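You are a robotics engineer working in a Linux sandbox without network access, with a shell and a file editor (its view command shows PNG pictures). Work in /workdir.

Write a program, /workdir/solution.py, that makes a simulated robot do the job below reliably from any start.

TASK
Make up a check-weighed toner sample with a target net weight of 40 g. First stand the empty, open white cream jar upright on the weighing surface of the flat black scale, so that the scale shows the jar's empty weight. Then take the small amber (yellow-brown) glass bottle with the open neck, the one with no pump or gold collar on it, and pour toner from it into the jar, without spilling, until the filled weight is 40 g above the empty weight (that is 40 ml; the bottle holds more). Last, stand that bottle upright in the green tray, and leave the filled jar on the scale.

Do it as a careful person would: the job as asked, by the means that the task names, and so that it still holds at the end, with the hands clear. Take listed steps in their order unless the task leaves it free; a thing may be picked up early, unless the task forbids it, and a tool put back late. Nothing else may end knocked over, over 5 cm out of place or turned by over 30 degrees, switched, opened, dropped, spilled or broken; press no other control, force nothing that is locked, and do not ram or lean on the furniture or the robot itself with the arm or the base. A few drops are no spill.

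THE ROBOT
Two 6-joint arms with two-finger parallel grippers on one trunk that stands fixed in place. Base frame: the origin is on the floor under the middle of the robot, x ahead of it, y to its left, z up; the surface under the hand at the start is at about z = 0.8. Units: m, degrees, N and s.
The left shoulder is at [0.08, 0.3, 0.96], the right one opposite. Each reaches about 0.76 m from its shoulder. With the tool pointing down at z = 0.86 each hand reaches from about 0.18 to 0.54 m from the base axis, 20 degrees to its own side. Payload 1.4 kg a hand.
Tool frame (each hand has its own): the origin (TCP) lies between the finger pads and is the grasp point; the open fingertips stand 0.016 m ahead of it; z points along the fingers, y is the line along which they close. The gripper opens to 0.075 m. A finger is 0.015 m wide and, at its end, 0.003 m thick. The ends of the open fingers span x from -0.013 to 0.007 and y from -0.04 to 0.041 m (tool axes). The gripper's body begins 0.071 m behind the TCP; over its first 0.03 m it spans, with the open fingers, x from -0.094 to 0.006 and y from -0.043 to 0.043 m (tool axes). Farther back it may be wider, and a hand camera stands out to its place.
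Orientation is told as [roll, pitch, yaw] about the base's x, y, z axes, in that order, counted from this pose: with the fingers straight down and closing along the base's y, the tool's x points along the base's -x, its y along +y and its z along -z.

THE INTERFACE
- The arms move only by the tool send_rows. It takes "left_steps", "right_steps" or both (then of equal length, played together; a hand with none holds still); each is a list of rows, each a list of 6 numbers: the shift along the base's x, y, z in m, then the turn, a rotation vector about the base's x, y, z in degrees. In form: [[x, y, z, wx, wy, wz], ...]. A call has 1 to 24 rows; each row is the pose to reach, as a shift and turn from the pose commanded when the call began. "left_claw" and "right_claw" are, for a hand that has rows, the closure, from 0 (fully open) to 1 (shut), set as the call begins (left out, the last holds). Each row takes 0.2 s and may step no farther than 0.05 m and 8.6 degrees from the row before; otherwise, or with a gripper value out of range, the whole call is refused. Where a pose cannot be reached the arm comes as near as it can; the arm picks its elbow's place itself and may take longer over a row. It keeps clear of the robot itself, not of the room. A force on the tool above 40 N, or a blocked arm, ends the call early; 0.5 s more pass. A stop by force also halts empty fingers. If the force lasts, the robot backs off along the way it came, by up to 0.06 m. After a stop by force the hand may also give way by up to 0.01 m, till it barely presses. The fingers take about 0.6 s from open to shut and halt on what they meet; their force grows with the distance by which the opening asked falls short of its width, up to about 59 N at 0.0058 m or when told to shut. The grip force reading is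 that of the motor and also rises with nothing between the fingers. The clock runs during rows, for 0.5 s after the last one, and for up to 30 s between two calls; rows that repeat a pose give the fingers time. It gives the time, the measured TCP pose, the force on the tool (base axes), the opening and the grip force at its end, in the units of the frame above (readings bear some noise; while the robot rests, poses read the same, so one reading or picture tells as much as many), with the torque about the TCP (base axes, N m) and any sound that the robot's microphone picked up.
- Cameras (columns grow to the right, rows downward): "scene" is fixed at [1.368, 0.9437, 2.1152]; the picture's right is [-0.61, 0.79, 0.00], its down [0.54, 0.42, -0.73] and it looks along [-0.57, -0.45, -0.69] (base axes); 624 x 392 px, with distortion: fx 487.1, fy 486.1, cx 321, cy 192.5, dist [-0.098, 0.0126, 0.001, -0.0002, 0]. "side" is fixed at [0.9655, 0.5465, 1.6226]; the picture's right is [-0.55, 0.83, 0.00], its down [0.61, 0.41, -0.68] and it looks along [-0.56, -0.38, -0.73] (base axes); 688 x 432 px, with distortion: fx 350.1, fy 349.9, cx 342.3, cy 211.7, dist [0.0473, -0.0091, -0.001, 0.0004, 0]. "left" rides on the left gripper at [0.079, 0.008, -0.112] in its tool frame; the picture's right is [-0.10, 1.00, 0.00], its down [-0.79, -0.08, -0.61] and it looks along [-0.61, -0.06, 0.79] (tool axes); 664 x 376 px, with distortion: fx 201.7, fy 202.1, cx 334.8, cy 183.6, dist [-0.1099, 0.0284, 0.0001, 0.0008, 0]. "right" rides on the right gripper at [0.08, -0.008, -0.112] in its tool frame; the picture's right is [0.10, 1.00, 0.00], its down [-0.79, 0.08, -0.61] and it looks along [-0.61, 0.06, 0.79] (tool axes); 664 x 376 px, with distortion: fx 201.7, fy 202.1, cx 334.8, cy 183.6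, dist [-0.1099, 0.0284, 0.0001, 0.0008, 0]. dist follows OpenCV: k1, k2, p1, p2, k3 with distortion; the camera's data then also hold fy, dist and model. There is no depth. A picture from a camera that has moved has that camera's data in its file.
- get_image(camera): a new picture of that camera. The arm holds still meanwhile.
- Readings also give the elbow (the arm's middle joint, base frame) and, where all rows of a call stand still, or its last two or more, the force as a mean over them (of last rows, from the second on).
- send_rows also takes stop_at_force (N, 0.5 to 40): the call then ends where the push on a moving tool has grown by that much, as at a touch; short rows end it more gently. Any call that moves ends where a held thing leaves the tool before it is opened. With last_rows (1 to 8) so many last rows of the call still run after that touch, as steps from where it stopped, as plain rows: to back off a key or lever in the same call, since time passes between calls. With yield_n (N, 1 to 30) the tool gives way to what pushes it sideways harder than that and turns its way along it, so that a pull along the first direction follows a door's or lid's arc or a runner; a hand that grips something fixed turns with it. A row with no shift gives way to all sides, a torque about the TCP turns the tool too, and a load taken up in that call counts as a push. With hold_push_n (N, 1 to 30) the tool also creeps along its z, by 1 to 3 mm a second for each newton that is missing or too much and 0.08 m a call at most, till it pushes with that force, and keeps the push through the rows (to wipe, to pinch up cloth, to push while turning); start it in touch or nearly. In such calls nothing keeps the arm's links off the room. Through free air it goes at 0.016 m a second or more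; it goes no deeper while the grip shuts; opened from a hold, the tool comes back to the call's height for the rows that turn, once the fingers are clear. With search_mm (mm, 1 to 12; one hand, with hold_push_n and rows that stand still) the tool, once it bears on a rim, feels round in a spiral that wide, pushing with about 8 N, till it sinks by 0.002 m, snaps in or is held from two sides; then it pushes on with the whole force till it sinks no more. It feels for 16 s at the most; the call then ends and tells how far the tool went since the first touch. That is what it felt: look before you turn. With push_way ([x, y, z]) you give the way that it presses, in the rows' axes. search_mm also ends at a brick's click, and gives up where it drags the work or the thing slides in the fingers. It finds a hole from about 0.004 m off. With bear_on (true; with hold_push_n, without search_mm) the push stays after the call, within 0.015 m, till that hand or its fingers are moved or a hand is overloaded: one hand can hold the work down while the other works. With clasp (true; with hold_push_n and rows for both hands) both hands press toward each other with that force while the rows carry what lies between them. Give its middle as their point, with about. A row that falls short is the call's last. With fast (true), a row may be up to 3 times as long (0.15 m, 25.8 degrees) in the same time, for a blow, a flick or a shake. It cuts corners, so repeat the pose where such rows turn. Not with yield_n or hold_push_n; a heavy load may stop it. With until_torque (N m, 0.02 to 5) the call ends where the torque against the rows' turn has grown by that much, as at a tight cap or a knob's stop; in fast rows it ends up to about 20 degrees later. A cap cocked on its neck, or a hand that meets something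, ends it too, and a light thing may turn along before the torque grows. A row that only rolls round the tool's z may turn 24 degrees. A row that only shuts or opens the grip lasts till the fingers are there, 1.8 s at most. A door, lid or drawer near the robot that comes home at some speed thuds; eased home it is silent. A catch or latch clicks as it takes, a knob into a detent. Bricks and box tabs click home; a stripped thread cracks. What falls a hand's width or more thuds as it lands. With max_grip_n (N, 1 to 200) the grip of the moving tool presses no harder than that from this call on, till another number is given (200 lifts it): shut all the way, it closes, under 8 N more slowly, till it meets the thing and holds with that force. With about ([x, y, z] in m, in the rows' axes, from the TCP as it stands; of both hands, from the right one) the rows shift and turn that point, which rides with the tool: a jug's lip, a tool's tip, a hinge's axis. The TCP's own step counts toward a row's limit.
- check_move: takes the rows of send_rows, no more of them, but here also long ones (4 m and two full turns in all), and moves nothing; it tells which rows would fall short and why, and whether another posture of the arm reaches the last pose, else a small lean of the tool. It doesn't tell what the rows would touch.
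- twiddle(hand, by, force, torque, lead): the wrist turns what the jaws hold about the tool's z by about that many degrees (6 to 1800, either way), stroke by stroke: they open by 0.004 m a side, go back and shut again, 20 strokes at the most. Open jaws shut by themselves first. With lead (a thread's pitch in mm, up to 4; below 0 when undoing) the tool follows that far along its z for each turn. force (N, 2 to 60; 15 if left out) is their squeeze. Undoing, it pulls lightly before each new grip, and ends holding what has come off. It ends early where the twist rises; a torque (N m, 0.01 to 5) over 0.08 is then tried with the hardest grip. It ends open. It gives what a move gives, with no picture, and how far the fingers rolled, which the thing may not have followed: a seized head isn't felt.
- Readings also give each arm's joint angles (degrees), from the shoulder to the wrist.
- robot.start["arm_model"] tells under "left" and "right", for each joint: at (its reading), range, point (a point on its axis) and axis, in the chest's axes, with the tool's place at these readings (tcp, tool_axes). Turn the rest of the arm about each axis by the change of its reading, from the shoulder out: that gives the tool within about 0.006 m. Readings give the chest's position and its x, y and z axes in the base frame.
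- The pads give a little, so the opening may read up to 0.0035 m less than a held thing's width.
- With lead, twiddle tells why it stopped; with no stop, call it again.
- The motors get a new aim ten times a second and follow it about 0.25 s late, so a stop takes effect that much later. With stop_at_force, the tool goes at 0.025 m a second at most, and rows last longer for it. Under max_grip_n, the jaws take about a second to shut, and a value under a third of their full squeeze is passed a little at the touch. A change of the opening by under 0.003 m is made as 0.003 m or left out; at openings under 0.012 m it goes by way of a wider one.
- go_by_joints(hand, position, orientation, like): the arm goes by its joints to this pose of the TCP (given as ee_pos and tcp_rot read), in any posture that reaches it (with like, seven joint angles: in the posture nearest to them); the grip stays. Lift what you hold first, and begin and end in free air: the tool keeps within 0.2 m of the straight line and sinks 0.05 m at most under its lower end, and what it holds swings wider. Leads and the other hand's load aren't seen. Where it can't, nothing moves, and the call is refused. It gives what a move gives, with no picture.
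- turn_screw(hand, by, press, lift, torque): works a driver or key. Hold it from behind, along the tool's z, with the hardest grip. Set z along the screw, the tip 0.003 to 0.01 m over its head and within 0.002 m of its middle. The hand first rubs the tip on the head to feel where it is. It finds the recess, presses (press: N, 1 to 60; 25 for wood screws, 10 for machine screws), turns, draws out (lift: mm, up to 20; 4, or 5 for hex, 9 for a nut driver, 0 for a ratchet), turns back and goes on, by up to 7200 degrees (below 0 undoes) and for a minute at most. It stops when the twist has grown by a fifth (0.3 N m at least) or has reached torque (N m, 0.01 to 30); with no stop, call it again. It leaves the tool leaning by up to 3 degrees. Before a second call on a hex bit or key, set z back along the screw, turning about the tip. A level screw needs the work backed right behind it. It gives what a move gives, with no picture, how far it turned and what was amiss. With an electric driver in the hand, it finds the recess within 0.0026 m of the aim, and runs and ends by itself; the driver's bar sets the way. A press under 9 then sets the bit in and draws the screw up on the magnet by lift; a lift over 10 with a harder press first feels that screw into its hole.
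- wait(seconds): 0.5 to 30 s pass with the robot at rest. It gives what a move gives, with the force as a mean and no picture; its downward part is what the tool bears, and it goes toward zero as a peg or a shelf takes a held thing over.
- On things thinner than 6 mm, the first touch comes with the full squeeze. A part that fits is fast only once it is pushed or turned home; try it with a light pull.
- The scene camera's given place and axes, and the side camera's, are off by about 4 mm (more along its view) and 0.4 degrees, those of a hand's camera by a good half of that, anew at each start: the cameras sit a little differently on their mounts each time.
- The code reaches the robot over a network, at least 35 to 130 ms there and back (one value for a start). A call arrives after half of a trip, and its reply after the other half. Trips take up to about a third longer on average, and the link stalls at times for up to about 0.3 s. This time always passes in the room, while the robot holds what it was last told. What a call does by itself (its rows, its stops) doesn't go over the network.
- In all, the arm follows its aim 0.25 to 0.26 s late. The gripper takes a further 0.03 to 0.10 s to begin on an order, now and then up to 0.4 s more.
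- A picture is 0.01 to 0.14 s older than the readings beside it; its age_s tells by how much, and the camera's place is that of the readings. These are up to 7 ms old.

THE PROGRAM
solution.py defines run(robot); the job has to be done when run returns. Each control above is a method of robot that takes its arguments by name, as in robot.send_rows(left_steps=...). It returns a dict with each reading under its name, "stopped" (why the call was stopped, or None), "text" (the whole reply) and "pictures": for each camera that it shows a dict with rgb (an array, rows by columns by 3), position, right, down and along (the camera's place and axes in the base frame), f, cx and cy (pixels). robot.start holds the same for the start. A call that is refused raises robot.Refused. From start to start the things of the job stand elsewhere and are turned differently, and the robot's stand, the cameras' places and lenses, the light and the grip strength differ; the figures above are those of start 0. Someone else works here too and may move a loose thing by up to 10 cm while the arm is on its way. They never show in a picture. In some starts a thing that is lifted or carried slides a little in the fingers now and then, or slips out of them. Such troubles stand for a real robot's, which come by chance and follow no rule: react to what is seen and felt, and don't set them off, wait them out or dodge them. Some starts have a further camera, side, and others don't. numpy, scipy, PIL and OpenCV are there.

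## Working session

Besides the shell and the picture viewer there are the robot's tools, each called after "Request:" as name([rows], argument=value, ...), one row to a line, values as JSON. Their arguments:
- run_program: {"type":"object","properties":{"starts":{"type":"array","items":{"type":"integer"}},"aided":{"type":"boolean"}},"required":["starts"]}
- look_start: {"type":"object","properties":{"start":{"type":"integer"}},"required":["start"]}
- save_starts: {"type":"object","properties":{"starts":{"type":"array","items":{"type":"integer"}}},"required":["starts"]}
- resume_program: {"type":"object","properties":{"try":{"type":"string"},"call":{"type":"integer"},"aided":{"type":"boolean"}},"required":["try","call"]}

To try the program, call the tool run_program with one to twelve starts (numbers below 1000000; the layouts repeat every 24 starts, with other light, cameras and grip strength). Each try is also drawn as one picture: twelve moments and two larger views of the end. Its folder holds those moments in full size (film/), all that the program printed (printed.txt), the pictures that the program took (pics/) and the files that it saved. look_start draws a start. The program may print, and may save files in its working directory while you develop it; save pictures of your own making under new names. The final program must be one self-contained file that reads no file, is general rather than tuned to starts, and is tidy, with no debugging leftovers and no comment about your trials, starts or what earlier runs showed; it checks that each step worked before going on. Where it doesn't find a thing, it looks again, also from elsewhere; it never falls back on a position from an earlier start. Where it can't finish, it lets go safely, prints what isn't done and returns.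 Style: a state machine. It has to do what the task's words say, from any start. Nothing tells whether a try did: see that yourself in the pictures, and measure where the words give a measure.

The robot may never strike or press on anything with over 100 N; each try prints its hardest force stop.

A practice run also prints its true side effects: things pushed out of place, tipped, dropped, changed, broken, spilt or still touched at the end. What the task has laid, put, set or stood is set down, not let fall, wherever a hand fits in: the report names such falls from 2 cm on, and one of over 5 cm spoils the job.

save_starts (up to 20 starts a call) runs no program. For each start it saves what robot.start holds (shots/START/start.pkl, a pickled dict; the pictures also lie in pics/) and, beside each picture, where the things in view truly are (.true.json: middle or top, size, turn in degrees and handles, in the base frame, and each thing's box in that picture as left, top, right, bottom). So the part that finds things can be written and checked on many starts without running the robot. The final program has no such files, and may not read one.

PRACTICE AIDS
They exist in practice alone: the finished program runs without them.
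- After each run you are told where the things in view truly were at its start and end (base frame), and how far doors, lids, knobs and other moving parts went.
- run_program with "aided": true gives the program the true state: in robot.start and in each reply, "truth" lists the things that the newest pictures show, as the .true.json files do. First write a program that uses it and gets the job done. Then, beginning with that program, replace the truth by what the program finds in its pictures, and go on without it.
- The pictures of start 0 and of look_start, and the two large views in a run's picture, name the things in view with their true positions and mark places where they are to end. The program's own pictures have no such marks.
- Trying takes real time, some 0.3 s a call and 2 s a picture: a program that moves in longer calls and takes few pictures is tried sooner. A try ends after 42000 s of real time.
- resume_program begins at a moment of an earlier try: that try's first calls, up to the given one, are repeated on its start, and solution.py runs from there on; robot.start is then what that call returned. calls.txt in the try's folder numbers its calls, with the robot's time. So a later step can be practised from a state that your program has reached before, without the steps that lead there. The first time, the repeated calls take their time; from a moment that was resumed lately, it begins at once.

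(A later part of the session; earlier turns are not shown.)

```bash
cd /workdir; cat > dev/survey.py <<'E'
import pickle, json, glob, os, numpy as np, sys
for s in range(int(sys.argv[1]),int(sys.argv[2])):
    st=pickle.load(open(f'shots/{s}/start.pkl','rb'))
    things={}
    for f in glob.glob(f'shots/{s}/pics/*.true.json'):
        for t in json.load(open(f))['things']:
            k=(t['name'],tuple(t.get('centre',t.get('top'))))
            things[k]=t
    print('==',s,list(st['pictures']),[p['rgb'].shape[:2] for p in st['pictures'].values()],st['left_ee_pos'],st['right_ee_pos'], st['pictures']['scene']['position'])
    o=''
    for k,t in sorted(things.items()):
        if t['name'] in('cream jar','check scale pan','green pass tray') or (t['name']=='perfume bottle' and t['foot_top_z'][0]<0.802):
            o+=f"  {t['name']} {k[1]} {t.get('yaw')}"
    print(o)
E
python3 dev/survey.py 17 40
cat > dev/mont.py <<'E'
import pickle, sys, numpy as np, cv2
cam=sys.argv[1]; a,b=int(sys.argv[2]),int(sys.argv[3])
ims=[]
for s in range(a,b):
    st=pickle.load(open(f'shots/{s}/start.pkl','rb'))
    if cam in st['pictures']:
        im=st['pictures'][cam]['rgb'][:,:,::-1].copy()
    else: im=np.zeros((432,688,3),np.uint8)
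    cv2.putText(im,str(s),(5,20),0,0.7,(0,255,255),2)
    ims.append(im)
h=max(i.shape[0] for i in ims); w=max(i.shape[1] for i in ims)
ims=[np.pad(i,((0,h-i.shape[0]),(0,w-i.shape[1]),(0,0))) for i in ims]
while len(ims)%3: ims.append(ims[0]*0)
cv2.imwrite(f'view/m_{cam}_{a}.png',np.vstack([np.hstack(ims[i:i+3]) for i in range(0,len(ims),3)]))
E
python3 dev/mont.py scene 0 12; python3 dev/mont.py scene 12 24; python3 dev/mont.py side 0 12;python3 dev/mont.py left 0 12
```

```text
== 17 ['scene', 'right', 'left', 'side'] [(392, 624), (376, 664), (376, 664), (432, 688)] [0.3971, 0.3, 0.8849] [0.3949, -0.2995, 0.8842] [ 0.7265 -0.4605  1.6765]
  check scale pan (0.367, 0.022, 0.818) -90.0  cream jar (0.301, -0.113, 0.828) 91.0  green pass tray (0.638, 0.045, 0.804) 96.0  perfume bottle (0.283, 0.149, 0.844) -117.0
== 18 ['scene', 'right', 'left', 'side'] [(392, 624), (376, 664), (376, 664), (432, 688)] [0.3981, 0.3, 0.8846] [0.3973, -0.2995, 0.8843] [ 1.1742 -0.3465  1.9728]
  check scale pan (0.424, 0.045, 0.818) -92.0  cream jar (0.322, -0.141, 0.828) -158.0  green pass tray (0.707, 0.065, 0.804) -9.0  perfume bottle (0.386, 0.181, 0.844) 149.0
== 19 ['scene', 'right', 'left', 'side'] [(392, 624), (376, 664), (376, 664), (432, 688)] [0.3964, 0.3033, 0.8846] [0.394, -0.3032, 0.8841] [ 1.1953 -0.2076  1.5912]
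  check scale pan (0.609, 0.016, 0.818) -50.0  cream jar (0.654, -0.143, 0.828) 115.0  green pass tray (0.792, 0.278, 0.804) -141.0  perfume bottle (0.422, 0.098, 0.844) -95.0
== 20 ['scene', 'right', 'left', 'side'] [(392, 624), (376, 664), (376, 664), (432, 688)] [0.3972, 0.3014, 0.8848] [0.3972, -0.2975, 0.8841] [ 0.994  -0.3897  1.585 ]
  check scale pan (0.404, 0.071, 0.818) -83.0  cream jar (0.35, -0.131, 0.828) -112.0  green pass tray (0.68, 0.113, 0.804) 9.0  perfume bottle (0.332, 0.308, 0.844) 149.0
== 21 ['scene', 'right', 'left', 'side'] [(392, 624), (376, 664), (376, 664), (432, 688)] [0.3961, 0.3033, 0.8847] [0.2013, -0.6229, 0.8809] [1.3471 0.146  1.4885]
  check scale pan (0.49, -0.209, 0.818) -93.0  cream jar (0.381, -0.517, 0.828) 144.0  green pass tray (0.769, -0.176, 0.804) 77.0  perfume bottle (0.593, 0.111, 0.844) 114.0
== 22 ['scene', 'right', 'left', 'side'] [(392, 624), (376, 664), (376, 664), (432, 688)] [0.4003, 0.2986, 0.897] [0.3968, -0.303, 0.8843] [0.8907 1.0921 2.2005]
  check scale pan (0.479, -0.008, 0.818) -94.0  cream jar (0.435, -0.253, 0.828) 136.0  green pass tray (0.73, -0.04, 0.804) 176.0  perfume bottle (0.349, 0.286, 0.845) 167.0
== 23 ['scene', 'right', 'left', 'side'] [(392, 624), (376, 664), (376, 664), (432, 688)] [0.3977, 0.3008, 0.8853] [0.3983, -0.2992, 0.8841] [1.0471 0.8929 1.8092]
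  check scale pan (0.457, 0.139, 0.818) -86.0  cream jar (0.419, -0.219, 0.828) -30.0  green pass tray (0.75, 0.207, 0.804) 93.0  perfume bottle (0.511, 0.385, 0.844) -113.0
== 24 ['scene', 'right', 'left', 'side'] [(392, 624), (376, 664), (376, 664), (432, 688)] [0.3963, 0.3001, 0.8853] [0.3932, -0.3024, 0.8841] [1.1071 0.4861 2.033 ]
  check scale pan (0.43, 0.145, 0.818) -95.0  cream jar (0.33, -0.179, 0.828) -165.0  cream jar (0.523, -0.577, 0.828) 55.0  green pass tray (0.731, 0.15, 0.804) 70.0  perfume bottle (0.366, 0.388, 0.844) 100.0
== 25 ['scene', 'right', 'left', 'side'] [(392, 624), (376, 664), (376, 664), (432, 688)] [0.3966, 0.2977, 0.8851] [0.3967, -0.2998, 0.8839] [1.2232 0.0755 1.4684]
  check scale pan (0.465, -0.007, 0.818) -93.0  cream jar (0.393, -0.157, 0.828) 100.0  green pass tray (0.726, 0.013, 0.804) 76.0  perfume bottle (0.546, 0.152, 0.844) -18.0
== 26 ['scene', 'right', 'left', 'side'] [(392, 624), (376, 664), (376, 664), (432, 688)] [0.3975, 0.2993, 0.8852] [0.3987, -0.2997, 0.8843] [0.6203 0.6315 1.6566]
  check scale pan (0.483, 0.035, 0.818) -91.0  cream jar (0.452, -0.266, 0.828) -168.0  green pass tray (0.75, 0.078, 0.804) 179.0  perfume bottle (0.494, 0.3, 0.844) -10.0
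== 27 ['scene', 'right', 'left', 'side'] [(392, 624), (376, 664), (376, 664), (432, 688)] [0.3983, 0.2977, 0.8844] [0.3961, -0.3008, 0.8841] [0.9548 0.8993 1.8543]
  check scale pan (0.501, 0.095, 0.818) -92.0  cream jar (0.373, -0.13, 0.828) 21.0  green pass tray (0.764, 0.112, 0.804) 6.0  perfume bottle (0.424, 0.402, 0.844) -110.0
== 28 ['scene', 'right', 'left', 'side'] [(392, 624), (376, 664), (376, 664), (432, 688)] [0.3974, 0.3023, 0.8951] [0.3955, -0.3027, 0.8843] [ 1.0564 -0.2061  1.6375]
  check scale pan (0.442, 0.027, 0.818) -96.0  cream jar (0.32, -0.169, 0.828) 94.0  green pass tray (0.705, 0.05, 0.804) 170.0  perfume bottle (0.416, 0.18, 0.844) -44.0
== 29 ['scene', 'right', 'left', 'side'] [(392, 624), (376, 664), (376, 664), (432, 688)] [0.3954, 0.3016, 0.8869] [0.3932, -0.2985, 0.8838] [ 1.636  -0.0901  1.6677]
  check scale pan (0.468, -0.102, 0.818) -96.0  cream jar (0.401, -0.446, 0.828) -69.0  green pass tray (0.75, -0.083, 0.804) -152.0  perfume bottle (0.522, 0.146, 0.844) 141.0
== 30 ['scene', 'right', 'left', 'side'] [(392, 624), (376, 664), (376, 664), (432, 688)] [0.3062, 0.3001, 0.8847] [0.3969, -0.2995, 0.8844] [ 1.0279 -0.1607  1.6797]
  check scale pan (0.613, -0.043, 0.818) -51.0  cream jar (0.651, -0.236, 0.828) 9.0  green pass tray (0.746, 0.163, 0.804) -135.0  perfume bottle (0.43, 0.262, 0.844) 20.0
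== 31 ['scene', 'right', 'left', 'side'] [(392, 624), (376, 664), (376, 664), (432, 688)] [0.3976, 0.3019, 0.8856] [0.3967, -0.303, 0.8844] [0.926  0.3287 1.6186]
  check scale pan (0.413, -0.055, 0.818) -95.0  cream jar (0.322, -0.204, 0.828) -7.0  green pass tray (0.655, -0.04, 0.804) 92.0  perfume bottle (0.514, 0.089, 0.844) -149.0
== 32 ['scene', 'right', 'left', 'side'] [(392, 624), (376, 664), (376, 664), (432, 688)] [0.3961, 0.2981, 0.8846] [0.3977, -0.2994, 0.8843] [ 1.0598 -0.3354  1.5223]
  check scale pan (0.393, -0.03, 0.818) -93.0  cream jar (0.293, -0.174, 0.828) -34.0  green pass tray (0.655, 0.007, 0.804) -20.0  perfume bottle (0.35, 0.255, 0.844) 90.0
== 33 ['scene', 'right', 'left', 'side'] [(392, 624), (376, 664), (376, 664), (432, 688)] [0.3975, 0.2974, 0.8855] [0.3967, -0.2998, 0.8843] [1.158  0.9755 2.1539]
  check scale pan (0.425, 0.036, 0.818) -96.0  cream jar (0.304, -0.116, 0.828) -54.0  green pass tray (0.694, 0.045, 0.804) -105.0  perfume bottle (0.39, 0.358, 0.844) -148.0
== 34 ['scene', 'right', 'left', 'side'] [(392, 624), (376, 664), (376, 664), (432, 688)] [0.3972, 0.2999, 0.8856] [0.3983, -0.3005, 0.8848] [1.0939 0.3573 1.995 ]
  check scale pan (0.395, -0.083, 0.818) -90.0  cream jar (0.354, -0.274, 0.828) 149.0  green pass tray (0.686, -0.065, 0.804) 179.0  perfume bottle (0.51, 0.161, 0.844) 25.0
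== 35 ['scene', 'right', 'left', 'side'] [(392, 624), (376, 664), (376, 664), (432, 688)] [0.3972, 0.3007, 0.8859] [0.3973, -0.2999, 0.8846] [0.8688 0.5273 1.639 ]
  check scale pan (0.423, -0.016, 0.818) -87.0  cream jar (0.341, -0.276, 0.828) 67.0  green pass tray (0.701, -0.001, 0.804) -3.0  perfume bottle (0.469, 0.303, 0.844) 12.0
== 36 ['scene', 'right', 'left', 'side'] [(392, 624), (376, 664), (376, 664), (432, 688)] [0.3991, 0.2996, 0.8846] [0.3963, -0.2974, 0.8843] [1.3409 0.0409 1.4665]
  check scale pan (0.482, -0.134, 0.818) -86.0  cream jar (0.48, -0.455, 0.828) 32.0  green pass tray (0.739, -0.073, 0.804) 95.0  perfume bottle (0.382, 0.217, 0.844) -27.0
== 37 ['scene', 'right', 'left', 'side'] [(392, 624), (376, 664), (376, 664), (432, 688)] [0.3941, 0.3007, 0.8914] [0.3982, -0.3023, 0.8846] [ 0.164  -0.8089  1.9334]
  check scale pan (0.43, 0.034, 0.818) -85.0  cream jar (0.351, -0.227, 0.828) 142.0  green pass tray (0.696, 0.096, 0.804) 32.0  perfume bottle (0.336, 0.263, 0.844) -121.0
== 38 ['scene', 'right', 'left', 'side'] [(392, 624), (376, 664), (376, 664), (432, 688)] [0.3967, 0.2997, 0.8848] [0.3968, -0.2996, 0.884] [0.2922 0.5152 1.7133]
  check scale pan (0.506, 0.076, 0.818) -93.0  cream jar (0.481, -0.262, 0.828) 162.0  green pass tray (0.725, 0.11, 0.804) 97.0  perfume bottle (0.577, 0.315, 0.844) 143.0
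== 39 ['scene', 'right', 'left', 'side'] [(392, 624), (376, 664), (376, 664), (432, 688)] [0.3975, 0.2985, 0.8853] [0.3982, -0.2993, 0.8839] [ 1.3723 -0.5019  1.6484]
  check scale pan (0.476, 0.004, 0.818) -88.0  cream jar (0.537, -0.191, 0.828) 53.0  green pass tray (0.717, 0.049, 0.804) 90.0  perfume bottle (0.398, 0.185, 0.844) -47.0
```

View /workdir/view/m_scene_0.png

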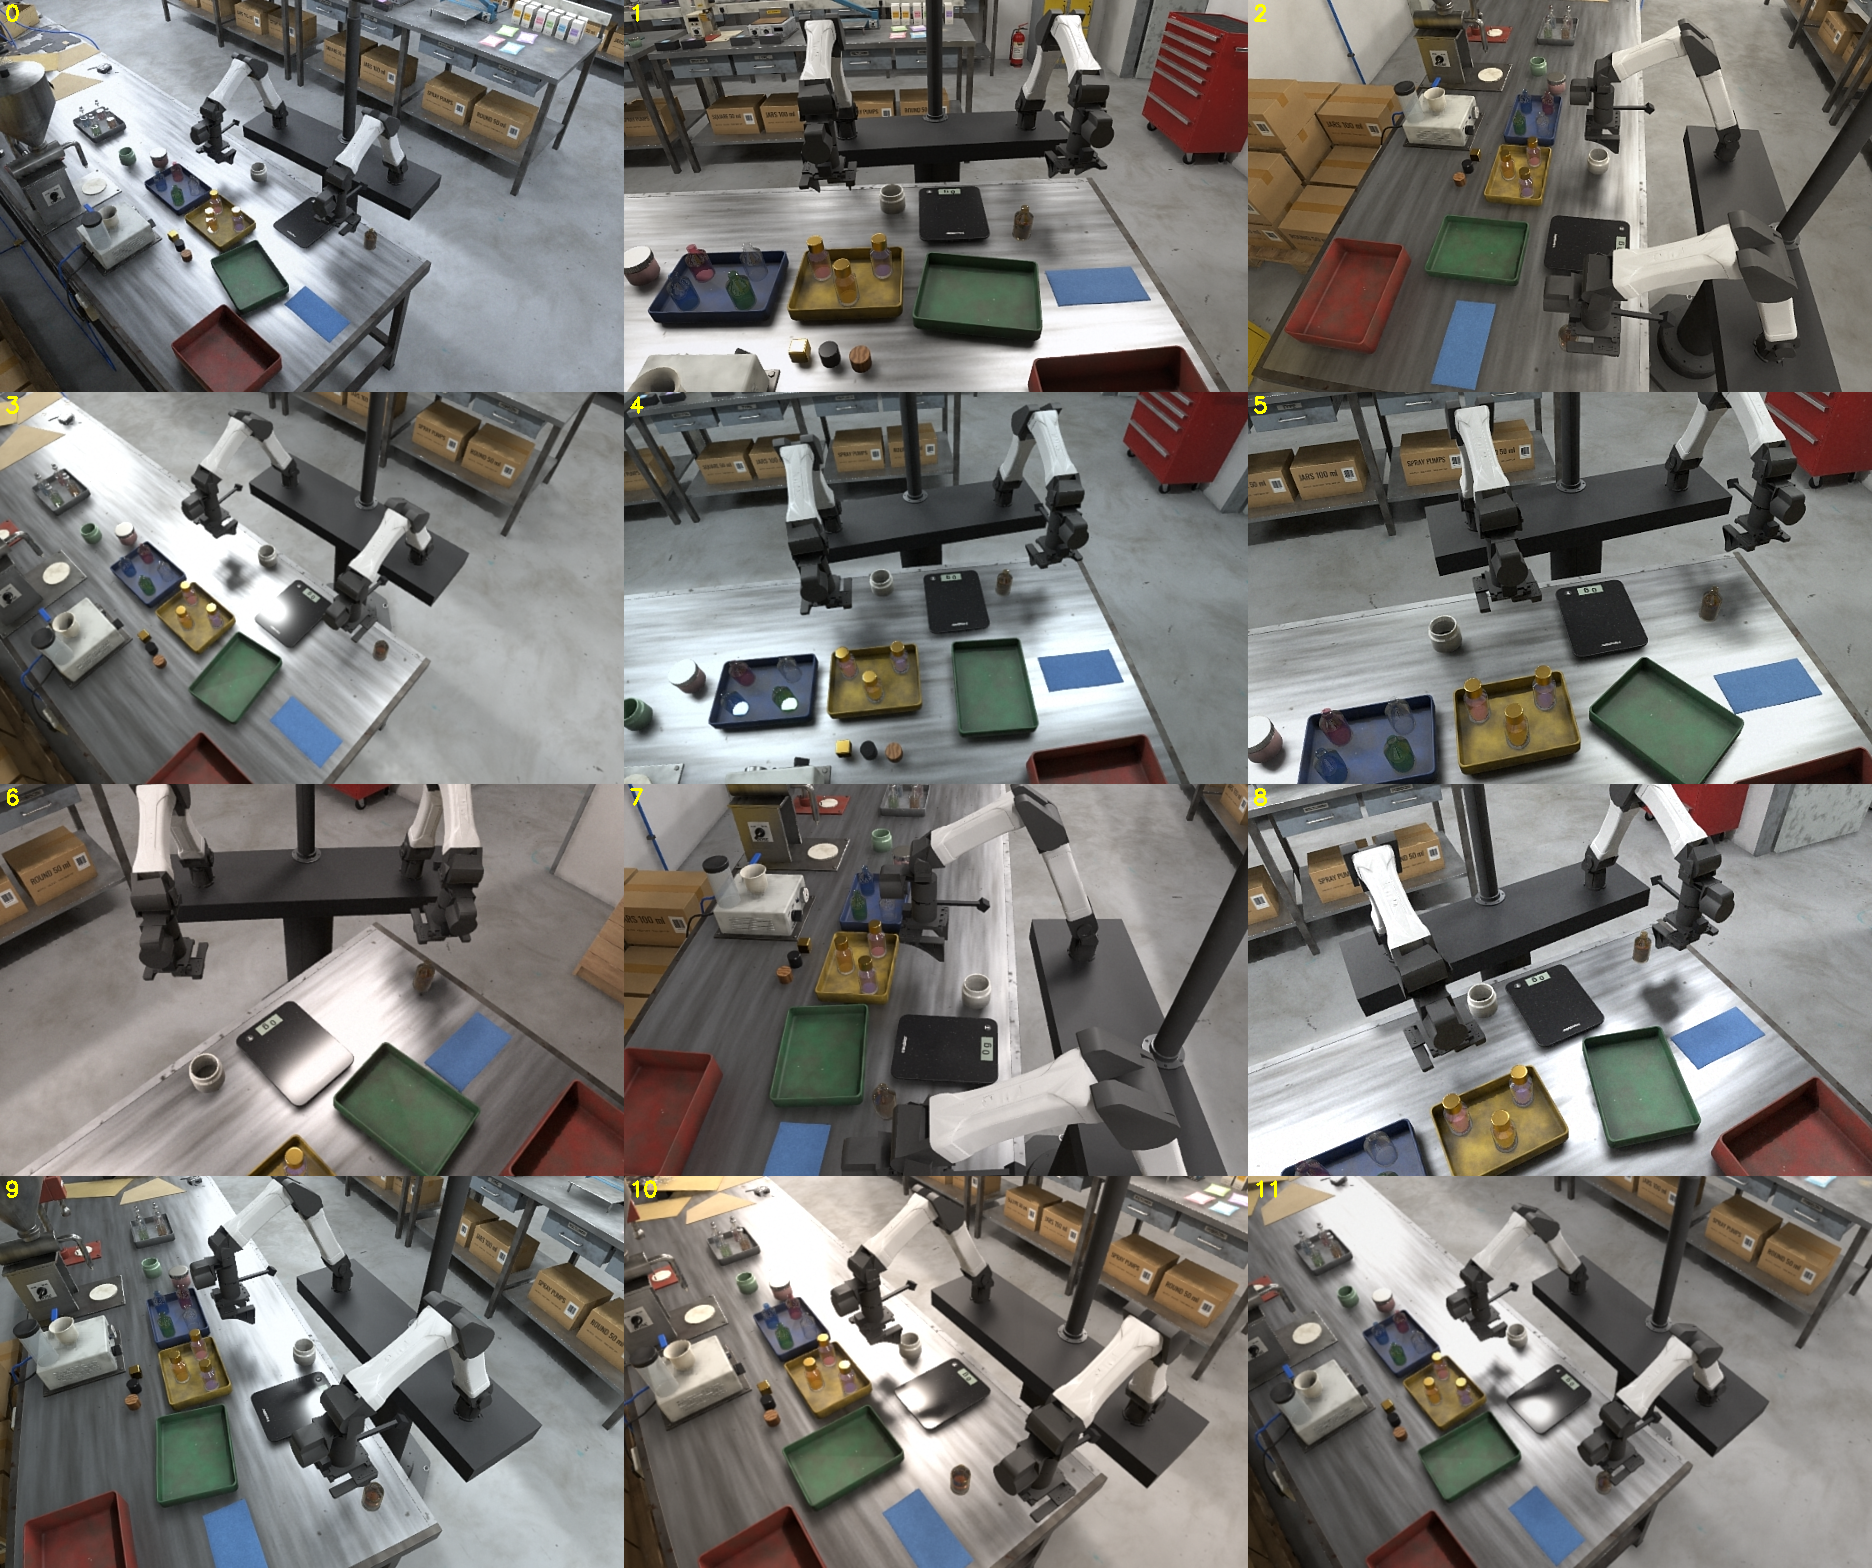

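View /workdir/view/m_scene_12.png

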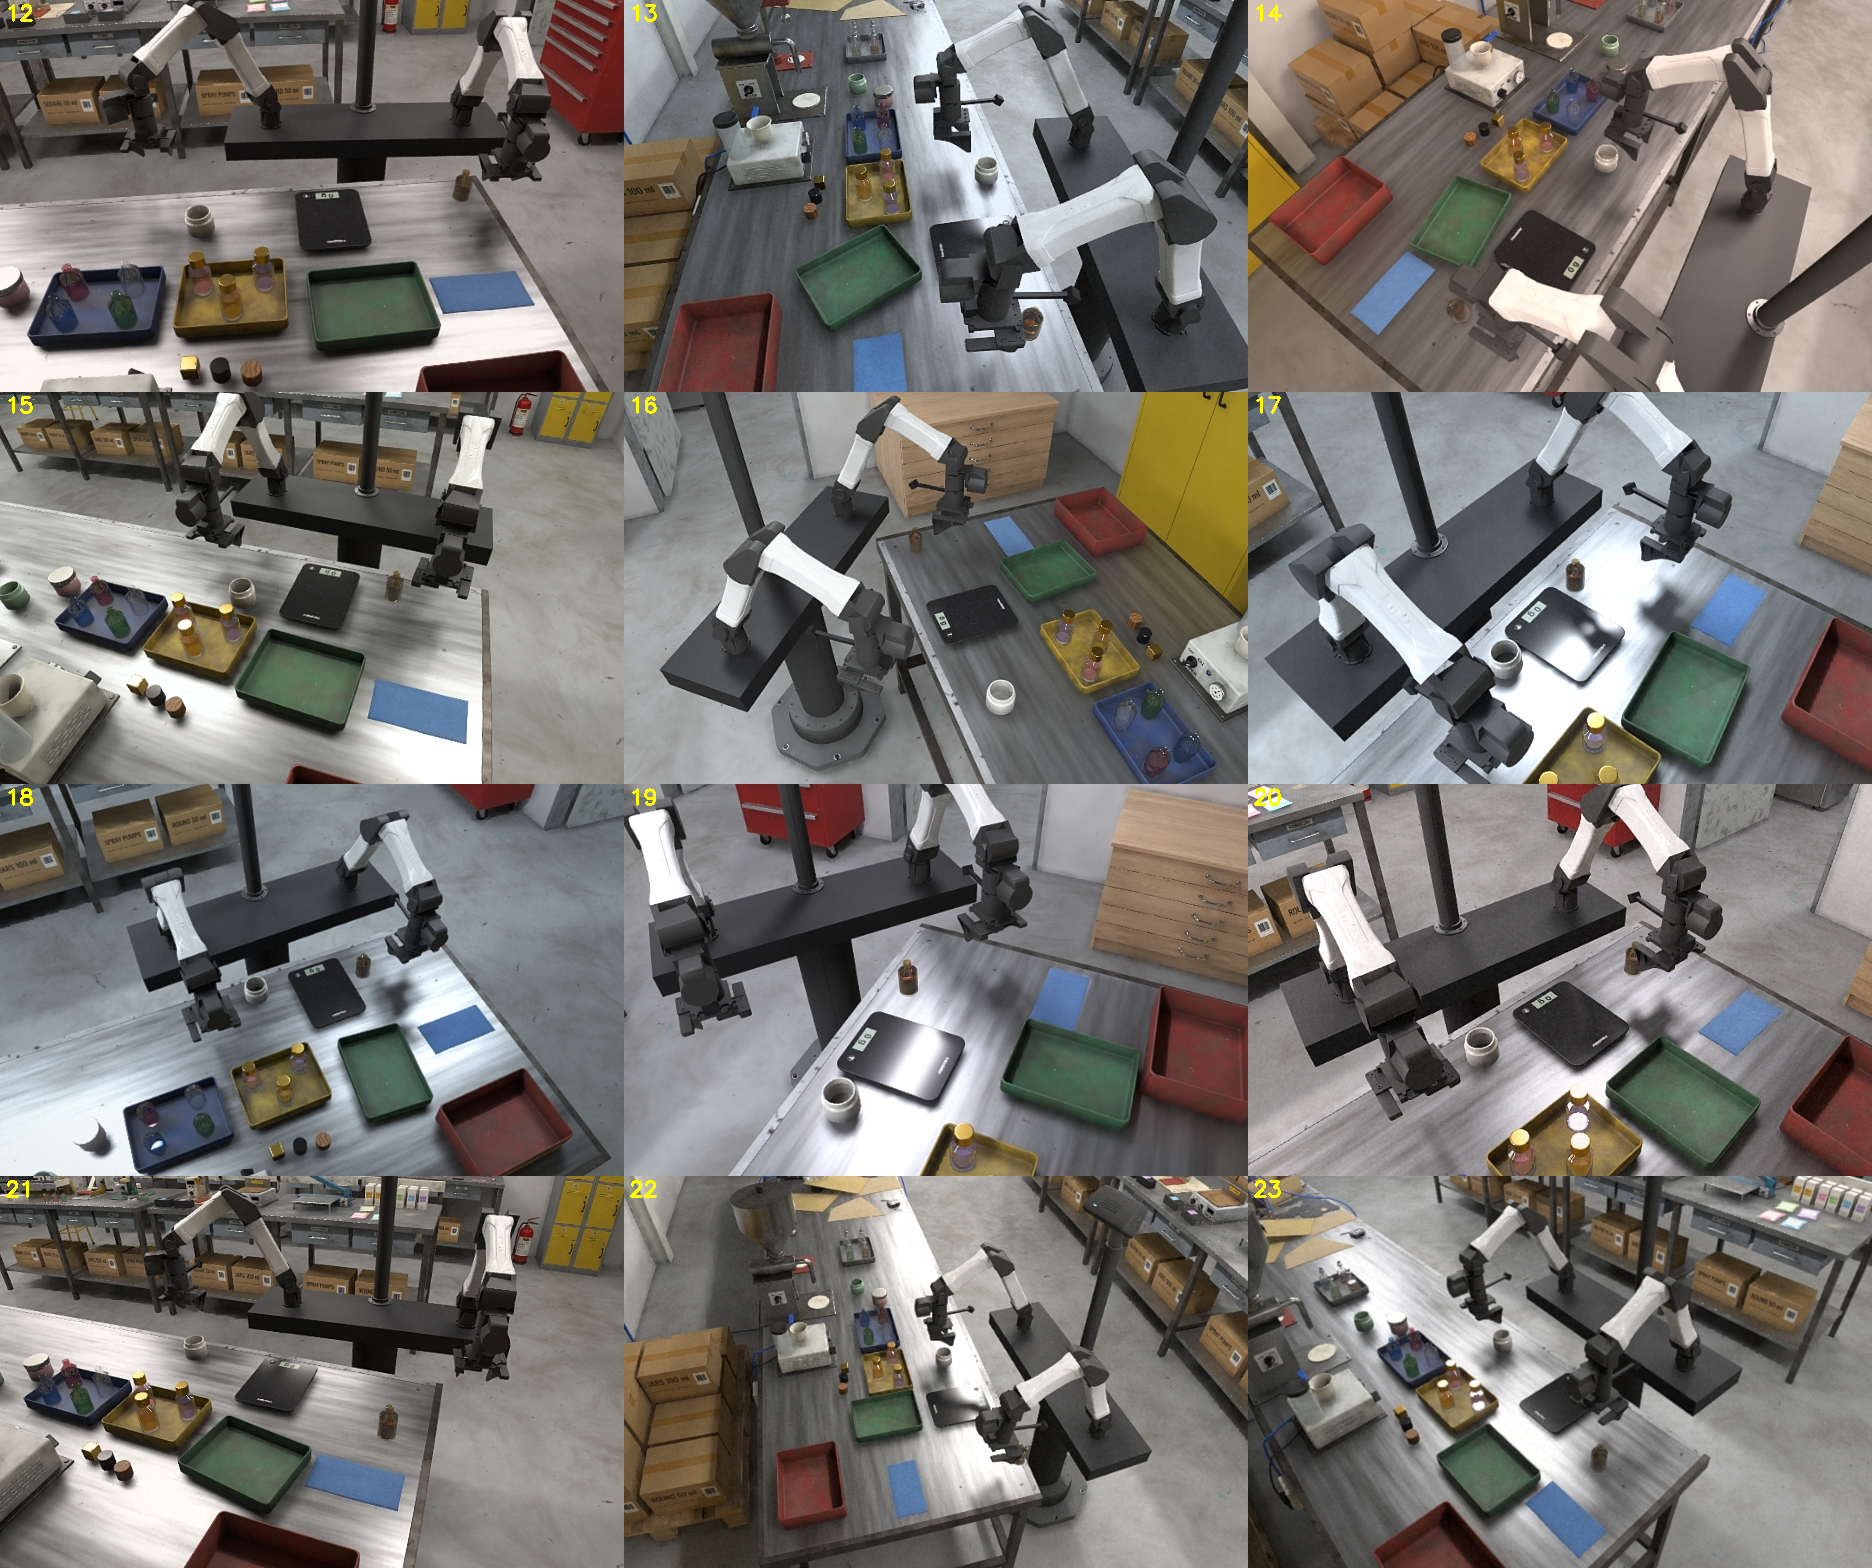

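View /workdir/view/m_left_0.png

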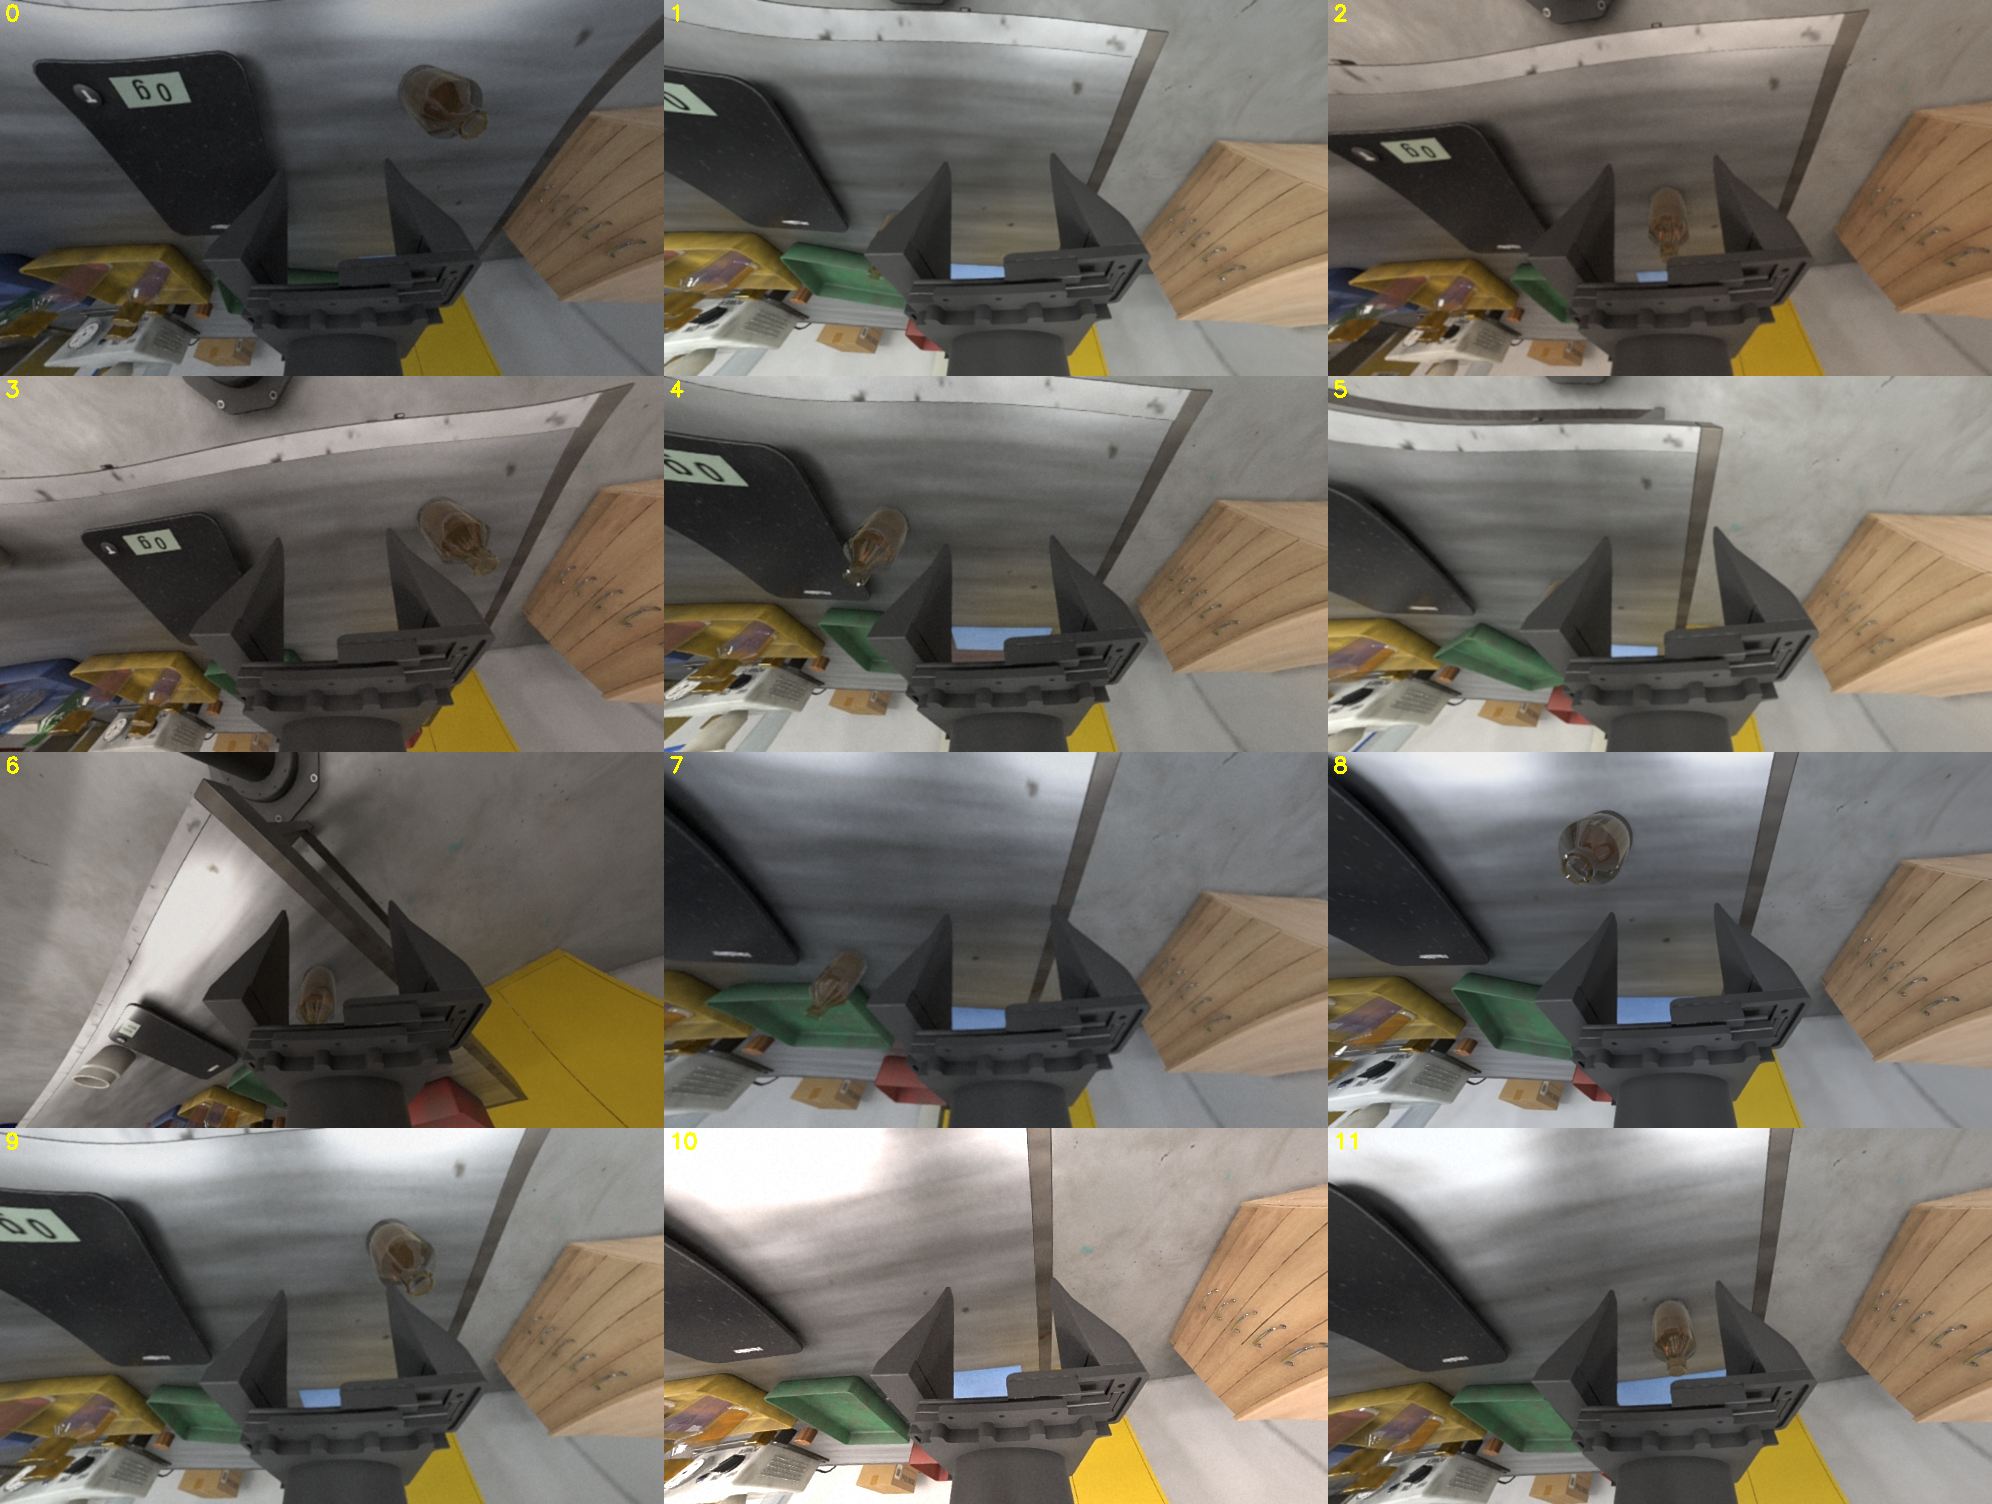

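```bash
cd /workdir; python3 - <<'E'
import pickle, numpy as np
np.set_printoptions(precision=4,suppress=True,linewidth=200)
for s in range(0,40,1):
    st=pickle.load(open(f'shots/{s}/start.pkl','rb'))
    P=st['pictures']
    print(s,[ (c,p['f'],p['dist'][:2], p['model']) for c,p in P.items() if c in('scene','left','right')], P['side']['position'] if 'side' in P else None)
E
```

```text
0 [('scene', 487.1, array([-0.098 ,  0.0126]), 'radial'), ('right', 201.7, array([-0.1099,  0.0284]), 'radial'), ('left', 201.7, array([-0.1099,  0.0284]), 'radial')] [0.9655 0.5465 1.6226]
1 [('scene', 392.1, array([-0.098 ,  0.0126]), 'radial'), ('right', 201.7, array([-0.1099,  0.0284]), 'radial'), ('left', 201.7, array([-0.1099,  0.0284]), 'radial')] [0.8718 0.6333 1.4602]
2 [('scene', 389.9, array([-0.098 ,  0.0126]), 'radial'), ('right', 201.7, array([-0.1099,  0.0284]), 'radial'), ('left', 201.7, array([-0.1099,  0.0284]), 'radial')] [ 1.255  -0.1905  1.5173]
3 [('scene', 427.2, array([-0.098 ,  0.0126]), 'radial'), ('right', 201.7, array([-0.1099,  0.0284]), 'radial'), ('left', 201.7, array([-0.1099,  0.0284]), 'radial')] [0.2595 0.5378 1.7555]
4 [('scene', 368.6, array([-0.098 ,  0.0126]), 'radial'), ('right', 201.7, array([-0.1099,  0.0284]), 'radial'), ('left', 201.7, array([-0.1099,  0.0284]), 'radial')] [0.8687 0.5863 2.0205]
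5 [('scene', 488.2, array([-0.098 ,  0.0126]), 'radial'), ('right', 201.7, array([-0.1099,  0.0284]), 'radial'), ('left', 201.7, array([-0.1099,  0.0284]), 'radial')] [1.4567 0.2152 1.836 ]
6 [('scene', 444.6, array([-0.098 ,  0.0126]), 'radial'), ('right', 201.7, array([-0.1099,  0.0284]), 'radial'), ('left', 201.7, array([-0.1099,  0.0284]), 'radial')] [ 0.0882 -0.5877  1.9297]
7 [('scene', 487.1, array([-0.098 ,  0.0126]), 'radial'), ('right', 201.7, array([-0.1099,  0.0284]), 'radial'), ('left', 201.7, array([-0.1099,  0.0284]), 'radial')] [ 1.0594 -0.2527  1.5258]
8 [('scene', 432.7, array([-0.098 ,  0.0126]), 'radial'), ('right', 201.7, array([-0.1099,  0.0284]), 'radial'), ('left', 201.7, array([-0.1099,  0.0284]), 'radial')] [0.5287 0.6553 1.5954]
9 [('scene', 388.3, array([-0.098 ,  0.0126]), 'radial'), ('right', 201.7, array([-0.1099,  0.0284]), 'radial'), ('left', 201.7, array([-0.1099,  0.0284]), 'radial')] [0.8779 1.0882 2.1967]
10 [('scene', 403.5, array([-0.098 ,  0.0126]), 'radial'), ('right', 201.7, array([-0.1099,  0.0284]), 'radial'), ('left', 201.7, array([-0.1099,  0.0284]), 'radial')] [1.0974 0.8967 2.2029]
11 [('scene', 476.0, array([-0.098 ,  0.0126]), 'radial'), ('right', 201.7, array([-0.1099,  0.0284]), 'radial'), ('left', 201.7, array([-0.1099,  0.0284]), 'radial')] [1.2787 0.1716 1.9547]
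12 [('scene', 461.2, array([-0.098 ,  0.0126]), 'radial'), ('right', 201.7, array([-0.1099,  0.0284]), 'radial'), ('left', 201.7, array([-0.1099,  0.0284]), 'radial')] [ 1.0082 -0.7226  1.6525]
13 [('scene', 421.5, array([-0.098 ,  0.0126]), 'radial'), ('right', 201.7, array([-0.1099,  0.0284]), 'radial'), ('left', 201.7, array([-0.1099,  0.0284]), 'radial')] [ 1.0509 -0.3254  1.628 ]
14 [('scene', 396.4, array([-0.098 ,  0.0126]), 'radial'), ('right', 201.7, array([-0.1099,  0.0284]), 'radial'), ('left', 201.7, array([-0.1099,  0.0284]), 'radial')] [1.0373 0.1447 1.7365]
15 [('scene', 372.1, array([-0.098 ,  0.0126]), 'radial'), ('right', 201.7, array([-0.1099,  0.0284]), 'radial'), ('left', 201.7, array([-0.1099,  0.0284]), 'radial')] [ 0.7058 -0.6213  1.5553]
16 [('scene', 487.1, array([-0.098 ,  0.0126]), 'radial'), ('right', 201.7, array([-0.1099,  0.0284]), 'radial'), ('left', 201.7, array([-0.1099,  0.0284]), 'radial')] [ 1.3591 -0.9345  2.0645]
17 [('scene', 487.1, array([-0.098 ,  0.0126]), 'radial'), ('right', 201.7, array([-0.1099,  0.0284]), 'radial'), ('left', 201.7, array([-0.1099,  0.0284]), 'radial')] [ 1.4372 -0.1523  1.6265]
18 [('scene', 487.1, array([-0.098 ,  0.0126]), 'radial'), ('right', 201.7, array([-0.1099,  0.0284]), 'radial'), ('left', 201.7, array([-0.1099,  0.0284]), 'radial')] [0.8805 0.3844 1.7031]
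19 [('scene', 487.1, array([-0.098 ,  0.0126]), 'radial'), ('right', 201.7, array([-0.1099,  0.0284]), 'radial'), ('left', 201.7, array([-0.1099,  0.0284]), 'radial')] [ 0.2159 -0.6405  1.9556]
20 [('scene', 487.1, array([-0.098 ,  0.0126]), 'radial'), ('right', 201.7, array([-0.1099,  0.0284]), 'radial'), ('left', 201.7, array([-0.1099,  0.0284]), 'radial')] [0.845  0.595  1.5849]
21 [('scene', 410.0, array([-0.098 ,  0.0126]), 'radial'), ('right', 201.7, array([-0.1099,  0.0284]), 'radial'), ('left', 201.7, array([-0.1099,  0.0284]), 'radial')] [0.8802 0.6395 1.4886]
22 [('scene', 487.1, array([-0.098 ,  0.0126]), 'radial'), ('right', 201.7, array([-0.1099,  0.0284]), 'radial'), ('left', 201.7, array([-0.1099,  0.0284]), 'radial')] [0.2015 0.5932 1.6658]
23 [('scene', 447.7, array([-0.098 ,  0.0126]), 'radial'), ('right', 201.7, array([-0.1099,  0.0284]), 'radial'), ('left', 201.7, array([-0.1099,  0.0284]), 'radial')] [ 1.1926 -0.0739  1.6092]
24 [('scene', 405.4, array([-0.098 ,  0.0126]), 'radial'), ('right', 201.7, array([-0.1099,  0.0284]), 'radial'), ('left', 201.7, array([-0.1099,  0.0284]), 'radial')] [0.2271 1.1884 2.2312]
25 [('scene', 366.7, array([-0.098 ,  0.0126]), 'radial'), ('right', 201.7, array([-0.1099,  0.0284]), 'radial'), ('left', 201.7, array([-0.1099,  0.0284]), 'radial')] [1.1352 0.8026 1.6542]
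26 [('scene', 395.8, array([-0.098 ,  0.0126]), 'radial'), ('right', 201.7, array([-0.1099,  0.0284]), 'radial'), ('left', 201.7, array([-0.1099,  0.0284]), 'radial')] [ 1.1856 -0.0823  1.6286]
27 [('scene', 491.3, array([-0.098 ,  0.0126]), 'radial'), ('right', 201.7, array([-0.1099,  0.0284]), 'radial'), ('left', 201.7, array([-0.1099,  0.0284]), 'radial')] [ 1.1948 -0.0046  1.6209]
28 [('scene', 384.3, array([-0.098 ,  0.0126]), 'radial'), ('right', 201.7, array([-0.1099,  0.0284]), 'radial'), ('left', 201.7, array([-0.1099,  0.0284]), 'radial')] [1.3952 0.468  1.6694]
29 [('scene', 487.1, array([-0.098 ,  0.0126]), 'radial'), ('right', 201.7, array([-0.1099,  0.0284]), 'radial'), ('left', 201.7, array([-0.1099,  0.0284]), 'radial')] [ 0.8264 -0.7735  1.5929]
30 [('scene', 443.9, array([-0.098 ,  0.0126]), 'radial'), ('right', 201.7, array([-0.1099,  0.0284]), 'radial'), ('left', 201.7, array([-0.1099,  0.0284]), 'radial')] [ 0.4991 -0.5305  1.6294]
31 [('scene', 356.8, array([-0.098 ,  0.0126]), 'radial'), ('right', 201.7, array([-0.1099,  0.0284]), 'radial'), ('left', 201.7, array([-0.1099,  0.0284]), 'radial')] [ 0.899  -0.3281  1.6427]
32 [('scene', 428.0, array([-0.098 ,  0.0126]), 'radial'), ('right', 201.7, array([-0.1099,  0.0284]), 'radial'), ('left', 201.7, array([-0.1099,  0.0284]), 'radial')] [ 1.7462 -0.1182  1.9589]
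33 [('scene', 487.1, array([-0.098 ,  0.0126]), 'radial'), ('right', 201.7, array([-0.1099,  0.0284]), 'radial'), ('left', 201.7, array([-0.1099,  0.0284]), 'radial')] [-0.2184  0.5469  1.9419]
34 [('scene', 460.3, array([-0.098 ,  0.0126]), 'radial'), ('right', 201.7, array([-0.1099,  0.0284]), 'radial'), ('left', 201.7, array([-0.1099,  0.0284]), 'radial')] [0.1905 0.4475 1.7144]
35 [('scene', 367.4, array([-0.098 ,  0.0126]), 'radial'), ('right', 201.7, array([-0.1099,  0.0284]), 'radial'), ('left', 201.7, array([-0.1099,  0.0284]), 'radial')] [1.2101 0.9514 2.1549]
36 [('scene', 432.7, array([-0.098 ,  0.0126]), 'radial'), ('right', 201.7, array([-0.1099,  0.0284]), 'radial'), ('left', 201.7, array([-0.1099,  0.0284]), 'radial')] [ 0.9416 -0.8197  1.4771]
37 [('scene', 487.1, array([-0.098 ,  0.0126]), 'radial'), ('right', 201.7, array([-0.1099,  0.0284]), 'radial'), ('left', 201.7, array([-0.1099,  0.0284]), 'radial')] [ 1.2747 -0.2915  1.9334]
38 [('scene', 391.4, array([-0.098 ,  0.0126]), 'radial'), ('right', 201.7, array([-0.1099,  0.0284]), 'radial'), ('left', 201.7, array([-0.1099,  0.0284]), 'radial')] [ 1.0565 -0.1579  1.7133]
39 [('scene', 487.1, array([-0.098 ,  0.0126]), 'radial'), ('right', 201.7, array([-0.1099,  0.0284]), 'radial'), ('left', 201.7, array([-0.1099,  0.0284]), 'radial')] [0.9352 0.359  1.6426]
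```

```bash
cd /workdir; cat > dev/kin0.py <<'E'
import pickle, numpy as np
from scipy.spatial.transform import Rotation as Rot
np.set_printoptions(precision=4,suppress=True,linewidth=200)
def fk(m,q):
    R=np.eye(3);t=np.zeros(3);pts=[];axs=[]
    for a,p,q0,qq in zip(m['axis'],m['point'],m['at'],q):
        a=np.array(a,float);p=np.array(p)
        pts.append(R@p+t);axs.append(R@a)
        if np.linalg.norm(a)<.5: continue
        Ri=Rot.from_rotvec(a/np.linalg.norm(a)*np.radians(qq-q0)).as_matrix()
        t=t+R@(p-Ri@p);R=R@Ri
    return R@np.array(m['tcp'])+t,R@np.array(m['tool_axes']).T,np.array(pts),np.array(axs)
for s in (0,12):
    st=pickle.load(open(f'shots/{s}/start.pkl','rb'))
    for h in('left','right'):
        m=st['arm_model'][h]
        p,R,pts,axs=fk(m,[0,0,0,0,0,90,0]);print(s,h,p,'\n',R,'\n',np.hstack([pts,axs]))
E
python3 dev/kin0.py; fc-list | head; find / -name "*.ttf" 2>/dev/null | head; python3 -c "import PIL; print(PIL.__version__)"; python3 --version; python3 -c "import matplotlib; print(matplotlib.__version__)"; python3 -c "import sklearn"; python3 -c "import torch"; which gcc g++
```

```text
0 left [0.064  0.3    0.7492] 
 [[ 1.      0.0001  0.    ]
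 [-0.0001  1.     -0.0001]
 [-0.      0.      1.    ]] 
 [[ 0.06    0.3    -0.0409  0.      0.     -1.    ]
 [ 0.08    0.3     0.      0.      1.      0.    ]
 [ 0.08    0.3     0.      0.      0.      0.    ]
 [ 0.08    0.3     0.264   0.      1.      0.    ]
 [ 0.02    0.3     0.509   0.      1.     -0.    ]
 [-0.0195  0.3001  0.583  -1.      0.      0.0001]
 [ 0.02    0.3     0.6183 -0.      0.0001 -1.    ]]
0 right [ 0.0638 -0.3     0.7493] 
 [[ 1.     -0.0001 -0.0001]
 [ 0.0001  1.     -0.0001]
 [ 0.0001  0.      1.    ]] 
 [[ 0.06   -0.3    -0.0409  0.      0.      1.    ]
 [ 0.08   -0.3     0.     -0.      1.      0.    ]
 [ 0.08   -0.3     0.      0.      0.      0.    ]
 [ 0.08   -0.3     0.2639 -0.      1.      0.    ]
 [ 0.0199 -0.3     0.5089 -0.      1.      0.    ]
 [-0.0196 -0.3     0.583   1.      0.      0.0001]
 [ 0.0199 -0.3     0.6183 -0.0001 -0.0001  1.    ]]
12 left [0.064  0.3    0.7494] 
 [[ 1.      0.0001  0.    ]
 [-0.0001  1.     -0.    ]
 [-0.0001  0.      1.    ]] 
 [[ 0.06    0.3    -0.0409  0.      0.     -1.    ]
 [ 0.08    0.3     0.      0.0001  1.      0.    ]
 [ 0.08    0.3     0.      0.      0.      0.    ]
 [ 0.08    0.3     0.264   0.0001  1.     -0.    ]
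 [ 0.02    0.3     0.509   0.0001  1.     -0.    ]
 [-0.0195  0.3     0.5831 -1.      0.0001  0.0001]
 [ 0.02    0.3     0.6183 -0.      0.     -1.    ]]
12 right [ 0.0642 -0.2999  0.7493] 
 [[ 1.     -0.0001  0.0001]
 [ 0.0001  1.      0.0001]
 [-0.0001 -0.0001  1.    ]] 
 [[ 0.06   -0.3    -0.0409  0.      0.      1.    ]
 [ 0.08   -0.3     0.     -0.0001  1.      0.    ]
 [ 0.08   -0.3     0.      0.      0.      0.    ]
 [ 0.08   -0.3     0.264  -0.0001  1.      0.    ]
 [ 0.0201 -0.3     0.5091 -0.0001  1.     -0.    ]
 [-0.0194 -0.3     0.583   1.      0.0001 -0.0001]
 [ 0.0201 -0.3     0.6184  0.0001  0.0001  1.    ]]
12.3.0
Python 3.13.15bash: fc-list: command not found
Traceback (most recent call last):
  File "<string>", line 1, in <module>
    import matplotlib; print(matplotlib.__version__)
    ^^^^^^^^^^^^^^^^^
ModuleNotFoundError: No module named 'matplotlib'
Traceback (most recent call last):
  File "<string>", line 1, in <module>
    import sklearn
ModuleNotFoundError: No module named 'sklearn'
Traceback (most recent call last):
  File "<string>", line 1, in <module>
    import torch
ModuleNotFoundError: No module named 'torch'
which: no gcc in (/usr/local/sbin:/usr/local/bin:/usr/sbin:/usr/bin:/sbin:/bin)
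which: no g++ in (/usr/local/sbin:/usr/local/bin:/usr/sbin:/usr/bin:/sbin:/bin)
```

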